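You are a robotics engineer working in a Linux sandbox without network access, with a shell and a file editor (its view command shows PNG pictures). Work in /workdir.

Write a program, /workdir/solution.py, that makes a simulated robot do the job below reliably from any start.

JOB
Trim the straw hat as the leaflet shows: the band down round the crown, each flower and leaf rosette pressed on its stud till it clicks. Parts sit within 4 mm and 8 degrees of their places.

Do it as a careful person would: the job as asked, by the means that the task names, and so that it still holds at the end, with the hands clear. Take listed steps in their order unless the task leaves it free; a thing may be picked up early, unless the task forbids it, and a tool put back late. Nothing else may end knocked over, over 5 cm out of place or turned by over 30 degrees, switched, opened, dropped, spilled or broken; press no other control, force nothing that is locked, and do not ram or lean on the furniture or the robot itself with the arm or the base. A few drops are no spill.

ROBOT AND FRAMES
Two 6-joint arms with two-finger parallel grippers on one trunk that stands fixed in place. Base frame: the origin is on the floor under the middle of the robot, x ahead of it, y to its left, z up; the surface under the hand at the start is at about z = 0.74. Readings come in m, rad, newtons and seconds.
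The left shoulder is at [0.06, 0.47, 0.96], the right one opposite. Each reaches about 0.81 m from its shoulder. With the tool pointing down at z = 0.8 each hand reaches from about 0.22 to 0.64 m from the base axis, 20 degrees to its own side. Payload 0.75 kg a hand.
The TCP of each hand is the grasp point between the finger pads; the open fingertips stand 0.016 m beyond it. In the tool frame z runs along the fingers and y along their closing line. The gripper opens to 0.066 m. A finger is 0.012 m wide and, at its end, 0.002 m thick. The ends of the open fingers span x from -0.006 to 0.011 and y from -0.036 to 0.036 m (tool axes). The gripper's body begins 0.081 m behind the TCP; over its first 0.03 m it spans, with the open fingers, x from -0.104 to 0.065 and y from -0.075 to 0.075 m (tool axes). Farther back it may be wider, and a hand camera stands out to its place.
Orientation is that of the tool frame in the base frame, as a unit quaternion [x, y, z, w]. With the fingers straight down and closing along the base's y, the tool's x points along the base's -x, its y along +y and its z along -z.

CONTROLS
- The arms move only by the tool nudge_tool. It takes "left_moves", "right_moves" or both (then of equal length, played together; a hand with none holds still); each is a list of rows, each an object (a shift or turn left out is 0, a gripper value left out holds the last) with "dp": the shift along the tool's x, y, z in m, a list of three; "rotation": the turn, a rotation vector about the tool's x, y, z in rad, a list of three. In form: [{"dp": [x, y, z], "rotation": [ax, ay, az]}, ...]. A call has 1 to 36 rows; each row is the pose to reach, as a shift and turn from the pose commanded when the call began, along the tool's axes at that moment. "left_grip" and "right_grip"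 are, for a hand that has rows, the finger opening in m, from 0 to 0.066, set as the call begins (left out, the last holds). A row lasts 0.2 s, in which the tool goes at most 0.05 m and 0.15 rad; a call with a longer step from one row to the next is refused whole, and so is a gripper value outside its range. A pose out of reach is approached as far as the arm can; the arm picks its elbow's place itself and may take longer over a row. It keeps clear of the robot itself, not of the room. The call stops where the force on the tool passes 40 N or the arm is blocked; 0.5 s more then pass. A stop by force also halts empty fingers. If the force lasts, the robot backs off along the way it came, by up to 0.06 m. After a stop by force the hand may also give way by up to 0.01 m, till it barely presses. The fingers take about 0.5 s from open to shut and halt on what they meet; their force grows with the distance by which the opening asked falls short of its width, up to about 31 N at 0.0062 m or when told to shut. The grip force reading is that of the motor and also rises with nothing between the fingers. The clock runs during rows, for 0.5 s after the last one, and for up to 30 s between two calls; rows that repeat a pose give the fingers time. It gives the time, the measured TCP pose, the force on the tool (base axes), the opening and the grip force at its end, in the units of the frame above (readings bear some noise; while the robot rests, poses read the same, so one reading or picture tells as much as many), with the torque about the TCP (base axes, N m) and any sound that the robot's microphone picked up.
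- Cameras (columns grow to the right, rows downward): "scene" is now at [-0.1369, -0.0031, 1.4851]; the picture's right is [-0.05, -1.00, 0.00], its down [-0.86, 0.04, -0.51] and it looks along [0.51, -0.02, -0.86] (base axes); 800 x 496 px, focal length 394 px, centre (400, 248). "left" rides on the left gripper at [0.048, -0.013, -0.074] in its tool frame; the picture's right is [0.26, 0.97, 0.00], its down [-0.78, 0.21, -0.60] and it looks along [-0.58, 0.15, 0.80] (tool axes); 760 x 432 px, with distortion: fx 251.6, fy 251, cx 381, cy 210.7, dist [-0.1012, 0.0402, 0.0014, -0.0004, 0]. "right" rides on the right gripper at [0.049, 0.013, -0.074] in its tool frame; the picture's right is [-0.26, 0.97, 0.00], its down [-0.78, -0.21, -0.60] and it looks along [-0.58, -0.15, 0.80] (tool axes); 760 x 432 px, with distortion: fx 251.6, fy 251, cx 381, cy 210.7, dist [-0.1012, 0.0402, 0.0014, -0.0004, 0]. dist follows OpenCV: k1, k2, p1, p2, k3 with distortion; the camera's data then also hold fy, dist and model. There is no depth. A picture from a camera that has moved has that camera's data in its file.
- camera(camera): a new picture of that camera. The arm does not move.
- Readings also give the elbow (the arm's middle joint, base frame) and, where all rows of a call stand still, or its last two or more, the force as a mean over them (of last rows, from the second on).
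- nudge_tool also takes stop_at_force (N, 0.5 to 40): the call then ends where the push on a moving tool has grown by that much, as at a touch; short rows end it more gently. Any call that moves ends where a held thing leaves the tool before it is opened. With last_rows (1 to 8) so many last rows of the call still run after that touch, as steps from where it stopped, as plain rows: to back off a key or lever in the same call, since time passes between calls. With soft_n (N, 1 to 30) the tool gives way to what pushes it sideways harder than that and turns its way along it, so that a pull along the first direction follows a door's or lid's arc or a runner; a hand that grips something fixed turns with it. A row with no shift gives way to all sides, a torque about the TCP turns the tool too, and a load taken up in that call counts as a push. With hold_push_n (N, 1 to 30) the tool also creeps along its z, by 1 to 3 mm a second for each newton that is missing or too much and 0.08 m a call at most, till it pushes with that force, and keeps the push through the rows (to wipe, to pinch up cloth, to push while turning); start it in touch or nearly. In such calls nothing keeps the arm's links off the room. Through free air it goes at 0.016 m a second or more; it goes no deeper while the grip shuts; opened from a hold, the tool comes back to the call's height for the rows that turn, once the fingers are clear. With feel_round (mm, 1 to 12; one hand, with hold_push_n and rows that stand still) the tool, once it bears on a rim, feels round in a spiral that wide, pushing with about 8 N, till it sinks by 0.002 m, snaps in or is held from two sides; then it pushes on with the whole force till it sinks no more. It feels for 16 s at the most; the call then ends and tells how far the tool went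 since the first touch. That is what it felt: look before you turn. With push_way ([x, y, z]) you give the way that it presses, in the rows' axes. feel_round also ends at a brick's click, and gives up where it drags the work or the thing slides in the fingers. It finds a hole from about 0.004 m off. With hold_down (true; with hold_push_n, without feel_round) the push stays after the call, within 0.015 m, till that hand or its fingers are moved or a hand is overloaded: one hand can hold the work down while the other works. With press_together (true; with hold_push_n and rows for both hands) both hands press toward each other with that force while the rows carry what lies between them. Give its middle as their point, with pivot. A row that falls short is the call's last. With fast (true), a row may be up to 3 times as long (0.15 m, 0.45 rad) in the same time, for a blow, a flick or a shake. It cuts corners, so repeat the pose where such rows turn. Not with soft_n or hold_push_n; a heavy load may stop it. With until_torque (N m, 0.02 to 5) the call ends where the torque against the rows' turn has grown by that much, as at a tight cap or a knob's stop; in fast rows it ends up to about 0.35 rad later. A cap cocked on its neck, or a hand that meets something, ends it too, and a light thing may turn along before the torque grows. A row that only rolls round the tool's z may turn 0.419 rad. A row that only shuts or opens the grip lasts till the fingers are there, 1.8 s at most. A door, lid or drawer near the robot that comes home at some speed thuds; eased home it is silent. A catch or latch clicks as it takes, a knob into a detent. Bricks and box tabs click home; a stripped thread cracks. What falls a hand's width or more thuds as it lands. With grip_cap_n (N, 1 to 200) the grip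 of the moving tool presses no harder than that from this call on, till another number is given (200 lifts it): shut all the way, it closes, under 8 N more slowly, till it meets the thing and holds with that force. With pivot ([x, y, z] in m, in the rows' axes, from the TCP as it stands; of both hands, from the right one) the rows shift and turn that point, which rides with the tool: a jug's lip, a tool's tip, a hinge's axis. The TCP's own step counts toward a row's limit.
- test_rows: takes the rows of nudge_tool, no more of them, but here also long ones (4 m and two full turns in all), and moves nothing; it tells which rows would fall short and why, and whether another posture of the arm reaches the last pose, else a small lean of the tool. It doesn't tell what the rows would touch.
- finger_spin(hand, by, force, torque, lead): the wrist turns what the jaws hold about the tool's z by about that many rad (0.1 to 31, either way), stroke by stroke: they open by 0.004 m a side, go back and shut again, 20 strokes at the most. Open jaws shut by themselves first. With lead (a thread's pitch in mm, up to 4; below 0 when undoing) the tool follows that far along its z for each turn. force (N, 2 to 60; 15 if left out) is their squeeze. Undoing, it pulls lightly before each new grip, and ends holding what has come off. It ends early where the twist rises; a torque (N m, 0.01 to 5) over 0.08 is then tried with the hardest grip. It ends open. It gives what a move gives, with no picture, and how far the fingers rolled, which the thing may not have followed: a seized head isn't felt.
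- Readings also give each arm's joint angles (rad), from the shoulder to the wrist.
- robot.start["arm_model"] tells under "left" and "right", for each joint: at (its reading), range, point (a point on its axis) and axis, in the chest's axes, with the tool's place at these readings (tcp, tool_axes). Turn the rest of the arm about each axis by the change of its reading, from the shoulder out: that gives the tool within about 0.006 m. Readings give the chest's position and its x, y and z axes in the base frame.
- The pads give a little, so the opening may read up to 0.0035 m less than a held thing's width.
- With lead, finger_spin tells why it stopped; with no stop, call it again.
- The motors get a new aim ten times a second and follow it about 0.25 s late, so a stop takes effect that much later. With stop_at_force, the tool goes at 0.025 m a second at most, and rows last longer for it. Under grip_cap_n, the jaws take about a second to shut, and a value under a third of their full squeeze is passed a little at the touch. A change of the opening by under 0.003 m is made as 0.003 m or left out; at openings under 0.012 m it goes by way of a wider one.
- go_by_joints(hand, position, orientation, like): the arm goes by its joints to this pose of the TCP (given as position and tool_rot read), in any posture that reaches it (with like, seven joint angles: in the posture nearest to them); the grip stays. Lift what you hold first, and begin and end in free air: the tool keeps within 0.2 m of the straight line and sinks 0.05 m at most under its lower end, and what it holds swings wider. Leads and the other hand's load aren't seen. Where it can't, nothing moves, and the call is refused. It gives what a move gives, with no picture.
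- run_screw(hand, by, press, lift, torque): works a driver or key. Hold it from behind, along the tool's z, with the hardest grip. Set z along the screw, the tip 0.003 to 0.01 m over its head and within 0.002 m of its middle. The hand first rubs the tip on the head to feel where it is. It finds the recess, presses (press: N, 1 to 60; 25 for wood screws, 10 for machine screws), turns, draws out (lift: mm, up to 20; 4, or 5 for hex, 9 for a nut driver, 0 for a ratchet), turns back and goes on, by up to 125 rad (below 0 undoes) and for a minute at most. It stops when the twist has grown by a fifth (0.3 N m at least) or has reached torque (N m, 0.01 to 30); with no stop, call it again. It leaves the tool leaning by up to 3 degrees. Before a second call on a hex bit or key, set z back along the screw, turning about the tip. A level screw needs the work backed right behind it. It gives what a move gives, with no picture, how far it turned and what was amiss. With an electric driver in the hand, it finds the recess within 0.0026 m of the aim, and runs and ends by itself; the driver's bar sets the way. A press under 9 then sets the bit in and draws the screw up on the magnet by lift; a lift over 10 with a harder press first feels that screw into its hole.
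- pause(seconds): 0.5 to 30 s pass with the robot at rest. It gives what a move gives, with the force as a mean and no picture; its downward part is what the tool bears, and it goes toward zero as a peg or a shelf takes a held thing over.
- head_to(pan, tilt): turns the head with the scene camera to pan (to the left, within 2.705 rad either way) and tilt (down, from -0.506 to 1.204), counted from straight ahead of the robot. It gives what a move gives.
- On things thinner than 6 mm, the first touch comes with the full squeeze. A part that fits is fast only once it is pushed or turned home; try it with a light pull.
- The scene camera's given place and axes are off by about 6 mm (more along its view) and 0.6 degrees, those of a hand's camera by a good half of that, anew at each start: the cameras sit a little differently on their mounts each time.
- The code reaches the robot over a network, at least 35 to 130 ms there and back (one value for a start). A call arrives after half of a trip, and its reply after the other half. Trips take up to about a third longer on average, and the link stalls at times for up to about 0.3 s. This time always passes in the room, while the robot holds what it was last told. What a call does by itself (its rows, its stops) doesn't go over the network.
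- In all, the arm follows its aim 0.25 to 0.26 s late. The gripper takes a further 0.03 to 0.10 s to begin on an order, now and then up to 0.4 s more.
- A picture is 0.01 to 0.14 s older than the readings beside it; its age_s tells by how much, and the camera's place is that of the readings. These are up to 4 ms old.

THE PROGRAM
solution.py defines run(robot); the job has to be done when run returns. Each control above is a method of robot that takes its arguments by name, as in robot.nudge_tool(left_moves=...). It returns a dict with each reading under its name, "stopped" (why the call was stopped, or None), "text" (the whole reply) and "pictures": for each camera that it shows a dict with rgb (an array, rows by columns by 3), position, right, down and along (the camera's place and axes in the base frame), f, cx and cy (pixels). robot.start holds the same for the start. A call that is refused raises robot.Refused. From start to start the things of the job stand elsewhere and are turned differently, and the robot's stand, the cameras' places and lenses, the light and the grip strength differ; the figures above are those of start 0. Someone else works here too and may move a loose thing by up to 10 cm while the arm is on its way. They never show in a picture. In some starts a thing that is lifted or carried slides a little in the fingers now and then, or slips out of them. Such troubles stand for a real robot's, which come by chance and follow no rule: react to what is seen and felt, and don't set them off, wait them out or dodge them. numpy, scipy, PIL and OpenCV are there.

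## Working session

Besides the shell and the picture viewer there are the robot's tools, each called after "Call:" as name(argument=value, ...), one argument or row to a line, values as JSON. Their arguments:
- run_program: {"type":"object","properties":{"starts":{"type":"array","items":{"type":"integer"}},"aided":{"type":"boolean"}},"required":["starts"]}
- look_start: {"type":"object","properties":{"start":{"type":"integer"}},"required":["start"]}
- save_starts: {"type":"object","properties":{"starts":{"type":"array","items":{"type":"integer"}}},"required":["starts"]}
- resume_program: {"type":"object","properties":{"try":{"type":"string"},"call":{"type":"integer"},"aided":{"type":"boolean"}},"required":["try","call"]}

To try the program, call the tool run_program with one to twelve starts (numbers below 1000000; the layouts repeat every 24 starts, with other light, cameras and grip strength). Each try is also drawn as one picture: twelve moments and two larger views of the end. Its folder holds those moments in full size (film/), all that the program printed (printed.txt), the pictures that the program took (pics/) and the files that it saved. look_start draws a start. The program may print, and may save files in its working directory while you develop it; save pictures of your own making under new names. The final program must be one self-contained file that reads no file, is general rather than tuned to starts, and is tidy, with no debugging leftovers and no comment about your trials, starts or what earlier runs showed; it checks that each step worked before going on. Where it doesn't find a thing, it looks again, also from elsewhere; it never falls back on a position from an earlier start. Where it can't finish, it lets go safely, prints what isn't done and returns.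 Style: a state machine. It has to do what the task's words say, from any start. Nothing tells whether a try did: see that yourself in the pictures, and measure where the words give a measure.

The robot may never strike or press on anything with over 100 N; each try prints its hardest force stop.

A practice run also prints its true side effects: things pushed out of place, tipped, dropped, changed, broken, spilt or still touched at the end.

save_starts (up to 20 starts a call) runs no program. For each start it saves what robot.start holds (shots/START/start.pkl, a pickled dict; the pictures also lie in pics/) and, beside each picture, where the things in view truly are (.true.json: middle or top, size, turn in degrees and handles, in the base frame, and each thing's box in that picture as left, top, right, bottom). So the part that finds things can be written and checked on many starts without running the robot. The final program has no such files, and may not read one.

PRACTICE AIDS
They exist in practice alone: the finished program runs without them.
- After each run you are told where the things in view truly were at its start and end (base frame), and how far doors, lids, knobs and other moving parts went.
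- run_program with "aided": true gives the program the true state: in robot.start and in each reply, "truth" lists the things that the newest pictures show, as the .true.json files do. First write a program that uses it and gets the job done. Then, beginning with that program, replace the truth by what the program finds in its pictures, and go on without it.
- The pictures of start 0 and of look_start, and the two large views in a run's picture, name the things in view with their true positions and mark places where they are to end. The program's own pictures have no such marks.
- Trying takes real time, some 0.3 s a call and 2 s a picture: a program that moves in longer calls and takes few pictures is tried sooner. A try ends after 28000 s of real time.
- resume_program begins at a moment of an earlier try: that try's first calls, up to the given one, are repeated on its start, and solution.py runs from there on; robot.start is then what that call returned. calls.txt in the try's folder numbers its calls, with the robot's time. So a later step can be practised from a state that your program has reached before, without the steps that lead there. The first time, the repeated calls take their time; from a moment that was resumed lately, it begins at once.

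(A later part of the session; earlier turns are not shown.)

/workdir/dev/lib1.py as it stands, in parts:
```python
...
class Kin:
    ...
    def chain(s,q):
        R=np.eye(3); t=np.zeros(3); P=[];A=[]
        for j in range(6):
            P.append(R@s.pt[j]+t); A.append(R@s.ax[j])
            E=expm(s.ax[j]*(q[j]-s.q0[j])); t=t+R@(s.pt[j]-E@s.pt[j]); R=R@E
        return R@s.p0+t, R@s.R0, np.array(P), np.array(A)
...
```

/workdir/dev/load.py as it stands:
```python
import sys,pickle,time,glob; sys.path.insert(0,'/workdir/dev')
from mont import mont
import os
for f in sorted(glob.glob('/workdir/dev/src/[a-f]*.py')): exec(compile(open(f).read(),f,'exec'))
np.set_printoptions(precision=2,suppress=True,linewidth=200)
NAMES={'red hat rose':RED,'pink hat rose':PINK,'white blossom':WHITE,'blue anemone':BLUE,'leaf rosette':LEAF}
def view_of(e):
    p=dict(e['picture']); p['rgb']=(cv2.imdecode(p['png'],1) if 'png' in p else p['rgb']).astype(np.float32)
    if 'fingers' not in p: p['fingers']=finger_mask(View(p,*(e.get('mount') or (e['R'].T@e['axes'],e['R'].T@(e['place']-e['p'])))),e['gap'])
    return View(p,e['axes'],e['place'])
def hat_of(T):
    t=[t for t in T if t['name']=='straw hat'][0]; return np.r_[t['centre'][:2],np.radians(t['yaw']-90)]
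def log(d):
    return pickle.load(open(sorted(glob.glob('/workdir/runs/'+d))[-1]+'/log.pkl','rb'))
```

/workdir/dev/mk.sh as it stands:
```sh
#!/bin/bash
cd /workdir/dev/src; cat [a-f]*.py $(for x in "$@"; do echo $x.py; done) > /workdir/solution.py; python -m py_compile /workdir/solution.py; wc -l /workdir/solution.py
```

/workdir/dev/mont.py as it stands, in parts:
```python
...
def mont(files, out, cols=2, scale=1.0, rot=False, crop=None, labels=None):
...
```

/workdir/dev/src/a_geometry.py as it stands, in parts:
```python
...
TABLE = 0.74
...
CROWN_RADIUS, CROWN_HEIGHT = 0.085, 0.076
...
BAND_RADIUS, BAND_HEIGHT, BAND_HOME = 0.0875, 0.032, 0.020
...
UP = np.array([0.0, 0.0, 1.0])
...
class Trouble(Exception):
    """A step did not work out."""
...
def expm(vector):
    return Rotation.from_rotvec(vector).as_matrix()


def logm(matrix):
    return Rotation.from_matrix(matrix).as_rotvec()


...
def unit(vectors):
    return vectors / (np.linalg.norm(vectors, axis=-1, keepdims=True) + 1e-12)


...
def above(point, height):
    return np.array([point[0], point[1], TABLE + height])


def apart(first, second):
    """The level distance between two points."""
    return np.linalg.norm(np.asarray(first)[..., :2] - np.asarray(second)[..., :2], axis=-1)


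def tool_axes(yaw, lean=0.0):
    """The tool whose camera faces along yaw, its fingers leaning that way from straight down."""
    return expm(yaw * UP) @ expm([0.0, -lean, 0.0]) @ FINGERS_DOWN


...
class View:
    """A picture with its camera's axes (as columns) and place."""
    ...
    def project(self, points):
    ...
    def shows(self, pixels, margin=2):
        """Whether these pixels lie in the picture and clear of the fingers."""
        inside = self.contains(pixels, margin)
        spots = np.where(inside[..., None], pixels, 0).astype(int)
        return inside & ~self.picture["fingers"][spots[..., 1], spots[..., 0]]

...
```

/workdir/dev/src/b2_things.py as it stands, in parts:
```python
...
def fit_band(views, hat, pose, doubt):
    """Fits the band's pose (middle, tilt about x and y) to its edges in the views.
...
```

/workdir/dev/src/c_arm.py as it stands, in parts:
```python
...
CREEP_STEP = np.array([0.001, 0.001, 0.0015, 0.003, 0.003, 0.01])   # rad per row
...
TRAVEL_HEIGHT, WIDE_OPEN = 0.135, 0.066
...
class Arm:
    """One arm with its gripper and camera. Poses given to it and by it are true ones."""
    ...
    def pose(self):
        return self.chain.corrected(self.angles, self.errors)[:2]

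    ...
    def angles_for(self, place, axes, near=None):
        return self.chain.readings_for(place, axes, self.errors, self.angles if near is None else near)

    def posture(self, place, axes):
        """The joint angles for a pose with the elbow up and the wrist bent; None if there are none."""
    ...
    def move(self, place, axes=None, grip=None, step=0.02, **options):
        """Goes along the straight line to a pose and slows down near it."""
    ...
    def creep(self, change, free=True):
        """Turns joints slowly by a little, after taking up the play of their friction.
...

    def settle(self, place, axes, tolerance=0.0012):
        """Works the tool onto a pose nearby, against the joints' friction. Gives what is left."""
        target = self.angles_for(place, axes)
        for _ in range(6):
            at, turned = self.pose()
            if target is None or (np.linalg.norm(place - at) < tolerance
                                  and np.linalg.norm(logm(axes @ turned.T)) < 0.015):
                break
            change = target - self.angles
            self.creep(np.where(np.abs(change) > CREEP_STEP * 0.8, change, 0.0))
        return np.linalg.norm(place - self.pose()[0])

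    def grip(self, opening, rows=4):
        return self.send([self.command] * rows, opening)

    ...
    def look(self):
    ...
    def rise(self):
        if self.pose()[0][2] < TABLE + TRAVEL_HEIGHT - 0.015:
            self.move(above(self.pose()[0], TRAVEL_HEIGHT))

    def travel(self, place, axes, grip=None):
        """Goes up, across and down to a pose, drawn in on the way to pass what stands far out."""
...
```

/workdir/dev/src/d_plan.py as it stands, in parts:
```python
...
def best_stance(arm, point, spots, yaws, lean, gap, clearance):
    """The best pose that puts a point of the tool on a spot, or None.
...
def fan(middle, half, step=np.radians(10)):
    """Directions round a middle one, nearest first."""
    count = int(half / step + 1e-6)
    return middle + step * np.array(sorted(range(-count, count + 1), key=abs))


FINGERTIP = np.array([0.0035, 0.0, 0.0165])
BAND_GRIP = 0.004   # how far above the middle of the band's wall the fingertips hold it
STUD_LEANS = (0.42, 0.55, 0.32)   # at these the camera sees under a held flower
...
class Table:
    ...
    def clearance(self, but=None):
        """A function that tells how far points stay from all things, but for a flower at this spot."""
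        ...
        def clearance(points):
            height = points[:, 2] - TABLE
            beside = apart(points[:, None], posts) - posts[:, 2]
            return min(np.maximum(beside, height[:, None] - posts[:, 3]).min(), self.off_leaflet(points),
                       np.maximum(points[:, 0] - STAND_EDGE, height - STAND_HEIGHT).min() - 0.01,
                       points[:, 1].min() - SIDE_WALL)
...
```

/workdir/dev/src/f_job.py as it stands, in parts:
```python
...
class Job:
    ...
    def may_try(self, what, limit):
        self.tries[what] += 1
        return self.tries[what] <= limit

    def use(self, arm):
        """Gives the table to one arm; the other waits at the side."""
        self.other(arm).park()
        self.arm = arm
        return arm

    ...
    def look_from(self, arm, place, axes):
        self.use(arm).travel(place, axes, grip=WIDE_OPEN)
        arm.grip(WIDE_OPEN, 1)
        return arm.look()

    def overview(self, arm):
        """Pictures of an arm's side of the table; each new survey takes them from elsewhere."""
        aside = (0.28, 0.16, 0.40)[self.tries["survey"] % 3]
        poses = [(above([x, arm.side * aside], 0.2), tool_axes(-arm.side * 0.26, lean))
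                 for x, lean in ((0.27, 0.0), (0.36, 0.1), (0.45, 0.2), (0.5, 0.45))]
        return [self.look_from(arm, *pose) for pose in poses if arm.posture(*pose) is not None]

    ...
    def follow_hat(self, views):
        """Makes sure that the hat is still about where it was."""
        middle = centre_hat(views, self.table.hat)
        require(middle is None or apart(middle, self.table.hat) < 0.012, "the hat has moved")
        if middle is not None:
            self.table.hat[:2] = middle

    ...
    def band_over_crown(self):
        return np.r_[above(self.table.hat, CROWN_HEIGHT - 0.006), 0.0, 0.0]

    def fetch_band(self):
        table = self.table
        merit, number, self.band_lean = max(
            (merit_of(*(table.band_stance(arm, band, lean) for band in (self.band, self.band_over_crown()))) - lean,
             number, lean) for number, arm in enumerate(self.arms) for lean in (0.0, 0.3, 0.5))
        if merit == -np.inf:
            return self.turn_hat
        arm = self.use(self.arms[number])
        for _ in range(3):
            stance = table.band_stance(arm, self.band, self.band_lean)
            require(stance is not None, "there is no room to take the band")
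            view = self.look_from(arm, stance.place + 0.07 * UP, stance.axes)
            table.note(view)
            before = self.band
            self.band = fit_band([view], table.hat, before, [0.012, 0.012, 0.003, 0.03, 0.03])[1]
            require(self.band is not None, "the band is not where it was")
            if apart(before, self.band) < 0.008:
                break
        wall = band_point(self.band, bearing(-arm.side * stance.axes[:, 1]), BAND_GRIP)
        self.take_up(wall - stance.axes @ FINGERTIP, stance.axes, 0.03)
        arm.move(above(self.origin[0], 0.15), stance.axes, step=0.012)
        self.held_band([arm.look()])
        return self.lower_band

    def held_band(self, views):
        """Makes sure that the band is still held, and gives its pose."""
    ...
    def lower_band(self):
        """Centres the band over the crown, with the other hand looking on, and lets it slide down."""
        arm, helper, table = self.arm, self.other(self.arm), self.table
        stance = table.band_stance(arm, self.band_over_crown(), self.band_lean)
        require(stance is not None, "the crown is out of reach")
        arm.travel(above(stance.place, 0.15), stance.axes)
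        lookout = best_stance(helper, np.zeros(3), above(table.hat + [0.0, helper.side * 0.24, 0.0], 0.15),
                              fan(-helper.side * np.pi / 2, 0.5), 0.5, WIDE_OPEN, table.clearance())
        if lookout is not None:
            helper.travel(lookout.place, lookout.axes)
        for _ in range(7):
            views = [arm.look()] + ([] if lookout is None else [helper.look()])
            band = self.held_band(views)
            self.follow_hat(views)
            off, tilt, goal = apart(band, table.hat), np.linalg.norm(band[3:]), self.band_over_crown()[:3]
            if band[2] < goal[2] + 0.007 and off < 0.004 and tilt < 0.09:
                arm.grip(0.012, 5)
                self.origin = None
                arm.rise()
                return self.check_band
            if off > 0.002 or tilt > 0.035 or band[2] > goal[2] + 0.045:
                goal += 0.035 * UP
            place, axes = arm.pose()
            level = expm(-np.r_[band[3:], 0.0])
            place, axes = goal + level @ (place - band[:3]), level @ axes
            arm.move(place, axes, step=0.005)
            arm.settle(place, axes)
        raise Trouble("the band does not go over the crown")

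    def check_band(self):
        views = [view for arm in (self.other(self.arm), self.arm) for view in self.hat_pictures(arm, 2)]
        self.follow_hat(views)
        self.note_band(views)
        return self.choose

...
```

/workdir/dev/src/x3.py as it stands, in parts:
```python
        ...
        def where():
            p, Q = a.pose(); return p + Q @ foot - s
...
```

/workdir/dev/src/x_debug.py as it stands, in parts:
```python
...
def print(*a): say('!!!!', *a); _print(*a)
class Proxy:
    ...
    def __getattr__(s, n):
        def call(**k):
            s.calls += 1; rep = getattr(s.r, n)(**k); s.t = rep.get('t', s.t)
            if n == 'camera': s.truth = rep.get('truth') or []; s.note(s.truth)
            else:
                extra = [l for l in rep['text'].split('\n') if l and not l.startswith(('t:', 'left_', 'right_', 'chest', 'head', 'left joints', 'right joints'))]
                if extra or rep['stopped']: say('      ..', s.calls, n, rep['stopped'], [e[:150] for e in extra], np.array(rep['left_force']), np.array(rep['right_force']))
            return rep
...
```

View /tmp/a.png

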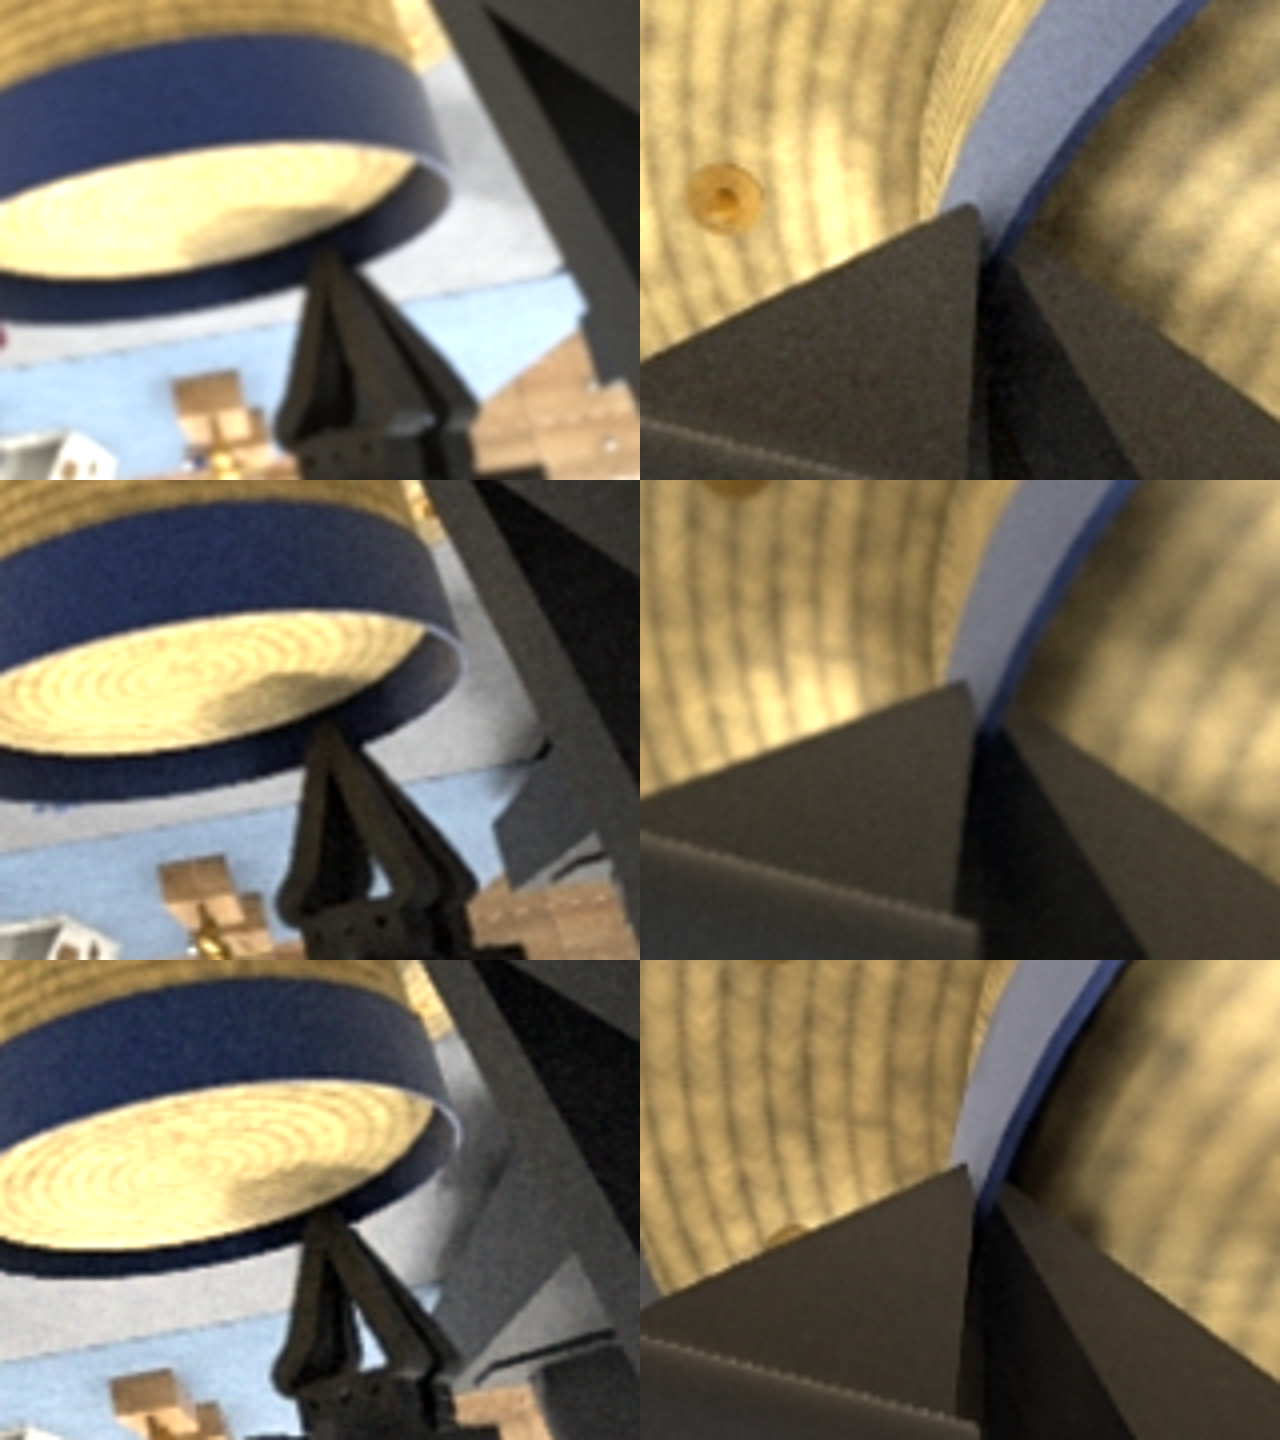

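```bash
cd /workdir/runs; grep -A45 "pic=73" 021_start9/out.txt | grep -v "None \['stops so far: [0-9], the hardest at .. N'\]" | cut -c1-330;  sed -n 364,374p 021_start9/calls.txt; grep -A16 "pic=73" 021_start9/out.txt | tail -4| cut -c1-200;  grep -A28 "pic=73" 021_start9/out.txt | tail -12| cut -c1-200; echo; grep -v "stops so far" 021_start20/out.txt | grep -A200 "check_band" | cut -c1-200 | grep -v "hold" | head -60
```

```text
t=586 call=350 pic=73 lower_band
   held band 74 [395.7 -61.  872.5   0.4   0.1] hat [401.7 -59.6] ([0.399, -0.06, 0.873], 0)
   held band 76 [406.3 -38.5 840.2   1.4   0. ] hat [402.5 -59.6] ([0.407, -0.058, 0.847], 0)
   held band 78 [401.4 -79.8 853.9  -1.6   0.1] hat [402.3 -59.5] ([0.405, -0.078, 0.854], 1)
   held band 80 [411.4 -27.9 835.5   2.6   0.3] hat [402.2 -59.8] ([0.408, -0.058, 0.845], 0)
   held band 82 [400.5 -68.9 850.   -1.2  -1. ] hat [402.1 -59.5] ([0.401, -0.089, 0.857], 3)
   held band 84 [404.4 -60.4 845.8  -0.3  -0.1] hat [402.1 -59.8] ([0.405, -0.08, 0.853], 2)
   held band 86 [401.4 -78.8 851.8  -1.4   0. ] hat [401.9 -59.8] ([0.405, -0.077, 0.852], 1)
364 619.0 s nudge_tool
365 619.1 s camera
366 619.4 s camera
367 622.2 s nudge_tool
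368 625.0 s nudge_tool
369 627.0 s nudge_tool
370 630.0 s nudge_tool
371 632.1 s nudge_tool
372 634.3 s nudge_tool
373 636.1 s nudge_tool
374 636.2 s camera
      .. 364 nudge_tool None ['stops so far: 2, the hardest at 42 N'] [-1.5  1.8 -1.7] [-0.1 -0.4  1.6]
   held band 76 [406.3 -38.5 840.2   1.4   0. ] hat [402.5 -59.6] ([0.407, -0.058, 0.847], 0)
      .. 367 nudge_tool None ['stops so far: 2, the hardest at 42 N'] [ 2.3 -3.2 -0.6] [-1.9  0.6  1.1]
      .. 368 nudge_tool None ['stops so far: 2, the hardest at 42 N'] [ 3.4 -5.8 -1.2] [-0.4 -0.5  0.4]
      .. 369 nudge_tool None ['stops so far: 2, the hardest at 42 N'] [-0.1 -0.3 -1.2] [-1.  -0.3  0.2]
      .. 370 nudge_tool None ['stops so far: 2, the hardest at 42 N'] [ 4.5 -7.4 -0.4] [-0.7 -0.1  0.3]
      .. 371 nudge_tool None ['stops so far: 2, the hardest at 42 N'] [-0.2 -1.6 -1.9] [-1.  -0.6 -0.5]
      .. 372 nudge_tool None ['stops so far: 2, the hardest at 42 N'] [-2.5  4.8 -0.6] [-0.9 -0.1  0.4]
      .. 373 nudge_tool None ['stops so far: 2, the hardest at 42 N'] [-3.4  6.6 -0.5] [-0.3  0.1  1.4]
   held band 78 [401.4 -79.8 853.9  -1.6   0.1] hat [402.3 -59.5] ([0.405, -0.078, 0.854], 1)
      .. 376 nudge_tool None ['stops so far: 2, the hardest at 42 N'] [ 2.7 -4.2 -1.5] [-0.7 -1.  -0.2]
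      .. 377 nudge_tool None ['stops so far: 2, the hardest at 42 N'] [-4.2  5.2 -0.2] [-0.9 -1.   0.5]
      .. 378 nudge_tool None ['stops so far: 2, the hardest at 42 N'] [-2.7  4.  -0.1] [ 0.3 -0.2  0.1]
   held band 80 [411.4 -27.9 835.5   2.6   0.3] hat [402.2 -59.8] ([0.408, -0.058, 0.845], 0)
      .. 381 nudge_tool None ['stops so far: 2, the hardest at 42 N'] [-2.4  3.8  0.5] [-0.8 -0.1  0.5]
      .. 382 nudge_tool None ['stops so far: 2, the hardest at 42 N'] [-3.1  4.5 -0.4] [-0.2  0.3  0.3]
```

```bash
cd /workdir/dev; cat > m.py <<'E'
from load import *
for d in ('021_start0','021_start9','021_start20','021_start21'):
    L=log(d)
    for i,e in enumerate(L):
        if e['tag'] in('fetch_band','put_back') and e['gap']<0.01:
            side=1 if e['h']=='left' else -1
            mid=e['p']+e['R']@(FINGERTIP+[0,side*BAND_RADIUS,0])-0.004*UP
            q,f=fit_band([view_of(e)],e['hat'],np.r_[mid,0,0],[0.008, 0.008, 0.006, 0.06, 0.06])
            b=[t for t in e['truth'] if t['name']=='blue hat band']
            if q<0.62: print(d,i,e['tag'],'%.2f'%q,None if f is None else f*[1e3,1e3,1e3,57,57],b and (b[0]['centre'],b[0]['tilt']),mid*1000)
E
python m.py; grep -v "stops so far" ../runs/021_start20/out.txt | grep -v "hold\|held" | cut -c1-200 | tail -62; head -16 ../runs/021_start9/out.txt | cut -c1-250
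```

```text
021_start0 36 put_back 0.40 [487.58 -11.68 829.23  -8.72   0.85] ([0.486, -0.002, 0.83], 10) [498.12  -2.27 827.62]
021_start0 186 fetch_band 0.06 None ([0.451, 0.319, 0.756], 0) [384.18 257.02 861.64]
021_start0 285 put_back 0.33 [500.34 -27.16 818.11  -6.4   10.89] ([0.503, -0.019, 0.812], 16) [514.25 -20.76 809.53]
021_start9 21 fetch_band 0.28 None ([0.3, 0.213, 0.756], 0) [316.16 264.41 868.39]
021_start9 72 fetch_band 0.60 [283.46 227.84 869.28  -0.05   1.5 ] ([0.286, 0.23, 0.871], 1) [285.74 221.49 864.94]
021_start9 105 fetch_band 0.57 [287.42 227.82 867.84  -0.04   0.83] ([0.29, 0.23, 0.87], 0) [288.75 224.48 867.1 ]
021_start9 138 fetch_band 0.58 [284.56 231.05 865.38   0.43   1.4 ] ([0.287, 0.233, 0.867], 1) [285.18 230.89 866.63]
021_start9 171 fetch_band 0.48 [289.51 230.5  867.52   0.1    0.87] ([0.292, 0.232, 0.869], 0) [290.39 229.01 867.78]
021_start9 186 put_back 0.22 None ([0.419, -0.076, 0.817], 5) [418.74 -76.07 812.16]
021_start9 285 put_back 0.59 [427.51 -75.37 833.84  -8.04  -0.2 ] ([0.43, -0.074, 0.833], 8) [429.54 -73.67 829.59]
021_start20 70 put_back 0.29 None ([0.362, 0.002, 0.81], 1) [364.8   -0.33 809.01]
021_start21 300 put_back 0.61 [463.42 -26.68 845.39  -0.78  -1.36] ([0.458, -0.03, 0.846], 1) [462.69 -26.74 845.18]
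t=369 call=231 pic=56 lower_band
!!!! lower_band: the band does not go over the crown
t=418 call=266 pic=70 recover
t=418 call=266 pic=70 put_back
!!!! put_back: the band is not in the fingers
t=418 call=267 pic=71 recover
t=421 call=269 pic=71 survey
   hat [368.  -1.] 178.6 true ([0.363, -0.001], 179.0)
   leaflet [585.  25.   6.] (0.5715, 0.032, 6.0) band [367.1  -0.1 760.3   0.9   0.7] [0.363, -0.002, 0.76]
   flowers 9 pin[482 388 740] blu[577 316 740] lea[ 287 -330  740] blu[ 314 -469  740] red[ 379 -359  740] whi[ 464 -399  740] pin[ 581 -272  740] whi[ 298 -216  740] lea[ 375 -187  740]
t=534 call=342 pic=87 turn_hat
   stroke ('left', 1, array([419. ,  13. , 186.6]))
   hat [415.7  11.4] 186.0 true ([0.41, 0.012], 186.0)
t=637 call=397 pic=97 fetch_flower right red rose [ 378.8 -358.7  740. ] lean 0.42 stud 0 merit -0.3
t=657 call=406 pic=99 seat_flower
   touch [ 0.9 -0.6  4.8] push 5.3 F [-0.7 -5.3 12.3]  dt 23 [ 72.  46.  81. -29.  52.  96.]
      .. 426 nudge_tool None ['heard: snap'] [-1.  -0.8 -0.1] [-0.7 -4.8 13.6]
   press h 4.0 push 6.5 F [-0.7 -4.8 13.6] click 0.04
t=700 call=429 pic=101 fetch_flower right white blossom [ 464.2 -398.6  740. ] lean 0.32 stud 1 merit -0.8
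t=719 call=438 pic=103 seat_flower
      .. 456 nudge_tool None ['heard: snap'] [ 0.4 -0.4  0.4] [-0.7 -3.5  7.6]
   touch [ 0.2 -0.4  4.1] push 3.0 F [-0.7 -3.5  7.6] click dt 22 [ 58.  34. 103.  -1.  26.   7.]
t=760 call=459 pic=105 fetch_flower right white blossom [ 297.5 -216.3  740. ] lean 0.42 stud -1 merit -0.9
t=778 call=468 pic=107 seat_flower
   touch [ 0.5 -0.6  5. ] push 5.6 F [ 0.6 -1.7  9.4]  dt 27 [ 73.  61.  48. -25.  72.  98.]
      .. 493 nudge_tool None ['heard: snap'] [-0.4 -0.8  0.8] [-1.2 -1.9 10.8]
   press h 4.0 push 7.1 F [-1.2 -1.9 10.8] click 0.0358
t=826 call=496 pic=109 fetch_flower right pink rose [ 581.  -272.3  740. ] lean 0.42 stud 2 merit -0.4
t=848 call=507 pic=111 seat_flower
      .. 527 nudge_tool None ['heard: snap'] [ 0.2 -0.4  1.6] [ 0.6 -0.1  4.6]
   touch [ 0.2 -0.1  4.2] push 3.3 F [ 0.6 -0.1  4.6] click dt 25 [ 43.  35. 102.  37.  34. -77.]
t=893 call=530 pic=113 fetch_flower left pink rose [481.9 388.1 740. ] lean 0.42 stud -2 merit -0.5
t=918 call=541 pic=115 seat_flower
   touch [-0.   0.2  9.4] push 6.1 F [0.9 0.2 7. ]  dt 26 [ 43.  32. 108.  40.  33. -77.]
      .. 578 nudge_tool None ['heard: snap'] [-3.2  2.   9.3] [ 0.3  0.6 -0.1]
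   touch [-1.1  0.   4.4] push 3.6 F [-3.2  2.   9.3] click dt 25 [ 43.  32. 108.  40.  33. -78.]
t=989 call=581 pic=118 fetch_flower left blue anemone [576.7 315.5 740. ] lean 0.42 stud -3 merit -0.1
t=1014 call=595 pic=120 seat_flower
      .. 614 nudge_tool None ['heard: snap'] [-0.7  0.   5.2] [ 0.   0.  -0.8]
   touch [-1.3  0.1  4.5] push 2.4 F [-0.7  0.   5.2] click dt 23 [ 36.  36. 100.  36.  38. -80.]
t=1056 call=617 pic=122 fetch_flower right blue anemone [ 314.1 -468.9  740. ] lean 0.42 stud 3 merit -0.3
t=1080 call=628 pic=124 seat_flower
   touch [-0.   0.5  4.7] push 5.4 F [-1.7 -2.4  7.9]  dt 32 [ 36.  43.  87.  33.  48. -87.]
      .. 655 nudge_tool None ['heard: snap'] [-0.1  0.3 -0.5] [-3.6 -3.3 12.5]
   press h 3.7 push 8.0 F [-3.6 -3.3 12.5] click 0.0356
t=1132 call=658 pic=126 fetch_flower right leaf rosette [ 375.3 -187.3  740. ] lean 0.42 stud 4 merit -0.2
t=1156 call=670 pic=128 seat_flower
   touch [0.1 0.1 4.8] push 5.1 F [-1.6 -2.2  9.4]  dt 22 [ 34.  60.  51.  25.  72. -97.]
      .. 690 nudge_tool None ['heard: snap'] [-0.6 -0.1  0.2] [-2.8 -2.5 11.2]
   press h 3.8 push 6.2 F [-2.8 -2.5 11.2] click 0.0406
t=1200 call=693 pic=130 fetch_flower right leaf rosette [ 286.9 -330.3  740. ] lean 0.42 stud None merit -1.5
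t=1219 call=702 pic=132 set_down
   touch [-0.1  0.5 75.3] push 5.4 F [-2.6 -2.1 10.3]  dt 18 [57. 37. 81.  0. 39.  3.]
t=1252 call=721 pic=133 fetch_flower left leaf rosette [371.6  16.1 816. ] lean 0.42 stud -4 merit 7.0
t=1278 call=733 pic=135 seat_flower
      .. 752 nudge_tool None ['heard: snap'] [-1.4  0.6 10. ] [-0.1 -0.1  0.1]
   touch [-0.4 -1.1  4.4] push 4.1 F [-1.4  0.6 10. ] click dt 21 [ 32.  48.  75.  29.  59. -94.]
t=1316 call=755 pic=137 inspect
   hat [412.3  14.3] 185.9 true ([0.407, 0.015], 186.0)
t=1376 call=791 pic=145 finish
!!!! The hat is trimmed.
END t=1385 {'band': 2, 'trouble': 3, ('put back', 0): 1, ('recovery', np.int64(0)): 2, 'survey': 2, ('put back', 1): 1, 'turn': 1, 'red rose': 1, 'white blossom': 2, 'pink rose': 2, 'blue anemone': 2,
t=0 call=0 pic=0 prepare
t=11 call=8 pic=0 calibrate_arms
   cal 10 10 [397.1 -54.2]
   cal 11 11 [397.9 -53.8]
   cal 12 12 [397.8 -53.8]
   cal 12 12 [394.4 -52.3]
   hat [394.4 -52.3] 92.7 true ([0.397, -0.051], 93.0)
   leaflet [ 605.  -130.    -1.5] (0.5974999999999999, -0.127, -1.0) band [315.9 263.3 754.2  -0.3  -0.3] [0.318, 0.264, 0.756]
   flowers 8 blu[511 293 740] red[ 290 -373  740] lea[ 339 -529  740] whi[ 315 -277  740] pin[ 393 -385  740] blu[ 421 -526  740] lea[ 459 -291  740] pin[514 172 740]
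t=140 call=97 pic=20 fetch_band
!!!! fetch_band: the band is not in the fingers
t=173 call=108 pic=22 recover
t=175 call=110 pic=22 survey
   hat [394.4 -52.3] 92.7 true ([0.397, -0.051], 93.0)
   leaflet [ 605.  -135.    -1.5] (0.5974999999999999, -0.127, -1.0) band [297.4 211.9 755.2  -0.3  -0.2] [0.3, 0.213, 0.756]
   flowers 8 pin[514 171 740] blu[510 294 740] red[ 290 -373  740] lea[ 339 -528  740] pin[ 392 -384  740] blu[ 421 -525  740] lea[ 460 -291  740] whi[ 316 -278  740]
```

```bash
cd /workdir/dev; cat > m.py <<'E'
from load import *
import json
class R: pass
r=R(); r.start=pickle.load(open('/workdir/shots/0/start.pkl','rb'))
arms={h:Arm(r,h) for h in('left','right')}
print(np.degrees(arms['left'].chain.limits).round())
L=log('021_start9'); E={h:[e for e in L if e['h']==h][0] for h in arms}
pts=[]
for s in range(24):
    T={}
    for f in glob.glob(f'/workdir/shots/{s}/pics/*.true.json'):
        J=json.load(open(f)); J=J if isinstance(J,list) else J.get('things',J)
        for t in J:
            if t['name'] in NAMES: T[tuple(t['centre'])]=1
    pts+=list(T)
pts=np.array(pts); print(len(pts),pts.min(0),pts.max(0))
X,Y=np.meshgrid(np.arange(0.15,0.8,0.005),np.arange(-0.65,0.55,0.005),indexing='ij'); G=np.dstack([X,Y,X*0+.755])
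def cover(specs):
    c=np.zeros(X.shape)
    for h,a in arms.items():
        v0=view_of(E[h]); ma,mp=E[h]['mount']
        for x,y,hh,yaw,lean in specs:
            p,Rr=above([x,a.side*y],hh),tool_axes(-a.side*yaw,lean)
            q=a.posture(p,Rr)
            if q is None: print('no',h,x,y,lean); continue
            v=View(v0.picture,Rr@ma,p+Rr@mp); ok=np.ones(X.shape,bool)
            for d in ([.022,0,0],[-.022,0,0],[0,.022,0],[0,-.022,0]): ok&=v.shows(v.project(G+d))&((G-v.place)@v.axes[:,2]>0.05)
            ok&=unit(G-v.place)[...,2]<-0.42
            c+=ok
    im=cv2.applyColorMap((np.minimum(c,4)*60).astype(np.uint8),cv2.COLORMAP_VIRIDIS)[...,::-1].copy(); im=cv2.resize(im,None,fx=3,fy=3,interpolation=0)
    for p in pts: cv2.circle(im,(int((p[1]+.65)/.005*3),int((p[0]-.15)/.005*3)),2,(255,0,0),-1)
    return im[::-1,::-1]
old=lambda a:[(x,a,.2,.26,l) for x,l in ((0.27, 0.0), (0.36, 0.1), (0.45, 0.2), (0.5, 0.45))]
new=lambda a:[(0.22,a+.1,.2,.26,-.15),(0.27,a-.08,.2,.26,-.1),(0.36,a+.08,.2,.26,0.05),(.42,a-.08,.2,.26,.15),(.5,a+.03,.2,.26,.4)]
mont([cover(old(.28)),cover(new(.28)),cover(new(.2)),cover(new(.38))],'/tmp/a.png',2,1,False,None,['old','new','new.2','new.38'])
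E
rm -f /tmp/a.png; python m.py
```

```text
[[-175.  175.]
 [-104.   70.]
 [   2.  178.]
 [-175.  175.]
 [-105.  126.]
 [-175.  175.]]
215 [ 0.23 -0.54  0.75] [0.7  0.4  0.76]
```

View /tmp/a.png

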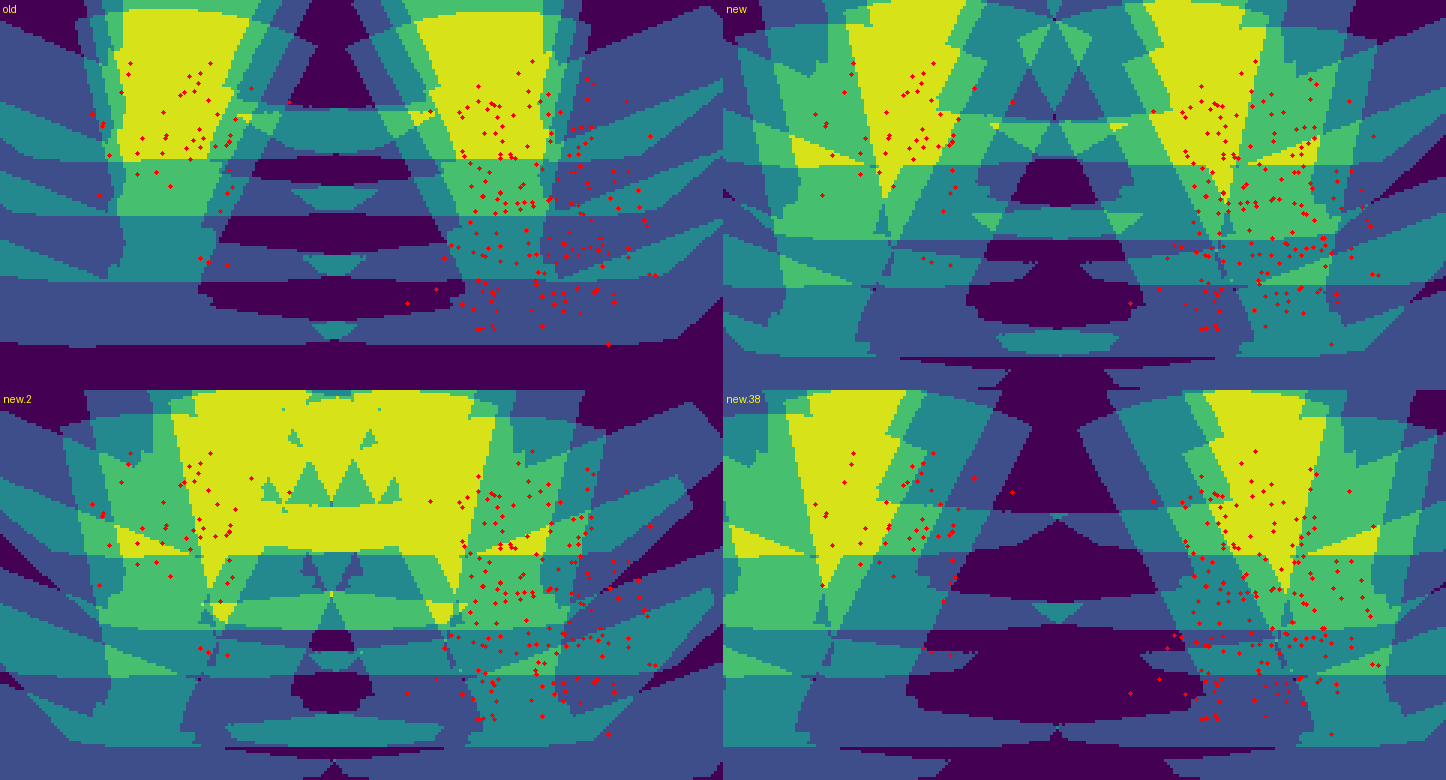

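```bash
cd /workdir/dev; python - <<'E'
s=open('src/f_job.py').read()
def between(s,a,b,new):
    i=s.index(a); j=s.index(b,i); return s[:i]+new+s[j:]
s=between(s,"        aside = (0.28, 0.16, 0.40)","        return [self.look_from(arm, *pose)",'''        aside = (0.28, 0.2, 0.36)[self.tries["survey"] % 3]
        poses = [(above([x, arm.side * (aside + y)], 0.2), tool_axes(-arm.side * 0.26, lean))
                 for x, y, lean in ((0.22, 0.1, -0.15), (0.25, -0.1, -0.15), (0.36, 0.08, 0.05),
                                    (0.42, -0.08, 0.15), (0.5, 0.03, 0.4))]
''')
s=s.replace("return np.r_[above(self.table.hat, CROWN_HEIGHT - 0.006), 0.0, 0.0]","return np.r_[above(self.table.hat, CROWN_HEIGHT + 0.05), 0.0, 0.0]")
s=s.replace("""        if merit == -np.inf:
            return self.turn_hat
        arm = self.use(self.arms[number])
""","""        if merit < -2.0 and self.may_try("turn for the band", 2) or merit == -np.inf:
            return self.turn_hat
        arm = self.use(self.arms[number])
""")
s=s.replace("arm.move(above(self.origin[0], 0.15), stance.axes, step=0.012)","arm.move(above(self.origin[0], 0.145), stance.axes, step=0.012)")
s=between(s,"        arm.travel(above(stance.place, 0.15), stance.axes)\n","    def check_band",'''        arm.travel(stance.place, stance.axes)
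        lookout = best_stance(helper, np.zeros(3), above(table.hat + [0.0, helper.side * 0.24, 0.0], 0.15),
                              fan(-helper.side * np.pi / 2, 0.5), 0.5, WIDE_OPEN, table.clearance())
        if lookout is not None:
            helper.travel(lookout.place, lookout.axes)

        def measure():
            views = [arm.look()] + ([] if lookout is None else [helper.look()])
            self.follow_hat(views)
            return self.held_band(views)

        def centred(band, offset, tilt):
            return apart(band, table.hat) < offset and np.linalg.norm(band[3:]) < tilt

        for _ in range(6):
            band = measure()
            place, axes = arm.pose()
            level = expm(-np.r_[band[3:], 0.0])
            place, axes = above(table.hat, CROWN_HEIGHT + 0.028) + level @ (place - band[:3]), level @ axes
            if not centred(band, 0.0025, 0.04) or band[2] - TABLE > CROWN_HEIGHT + 0.035:
                arm.move(place, axes, step=0.006)
                arm.settle(place, axes)
                continue
            drop = (place + axes @ FINGERTIP)[2] - TABLE - CROWN_HEIGHT - 0.003 - 0.005 * np.sin(self.band_lean)
            arm.move(place - drop * UP, axes, step=0.004)
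            if centred(measure(), 0.005, 0.07):
                arm.grip(0.012, 5)
                self.origin = None
                arm.rise()
                return self.check_band
            arm.move(place, axes, step=0.006)
        raise Trouble("the band does not go over the crown")

''')
open('src/f_job.py','w').write(s)
s=open('src/d_plan.py').read()
s=s.replace("BAND_GRIP = 0.004","BAND_GRIP = 0.006")
open('src/d_plan.py','w').write(s)
s=open('src/c_arm.py').read()
s=between(s,"    def settle(self","    def grip(",'''    def settle(self, place, axes, tolerance=0.0012):
        """Works the tool onto a pose nearby, against the joints' friction, unless it meets something."""
        target, start = self.angles_for(place, axes), self.force
        for _ in range(6):
            at, turned = self.pose()
            there = np.linalg.norm(place - at) < tolerance and np.linalg.norm(logm(axes @ turned.T)) < 0.015
            if there or target is None or self.force[2] > max(start[2], 0.0) + 9:
                break
            change = target - self.angles
            if not self.creep(np.where(np.abs(change) > CREEP_STEP * 0.8, change, 0.0)):
                break

''')
open('src/c_arm.py','w').write(s)
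s=open('src/x_debug.py').read()
s=s.replace("'chest', 'head',","'chest', 'head', 'stops so far', 'heard: snap',")
open('src/x_debug.py','w').write(s)
E
grep -n "settle" src/[a-f]*.py; ./mk.sh x_debug; rm -rf ../runs/021*/pics
```

```text
src/c_arm.py:241:    def settle(self, place, axes, tolerance=0.0012):
src/f_job.py:117:        arm.settle(place, axes)
src/f_job.py:303:                arm.settle(place, axes)
src/f_job.py:351:        arm.settle(grasp.place, grasp.axes, 0.001)
1919 /workdir/solution.py
```

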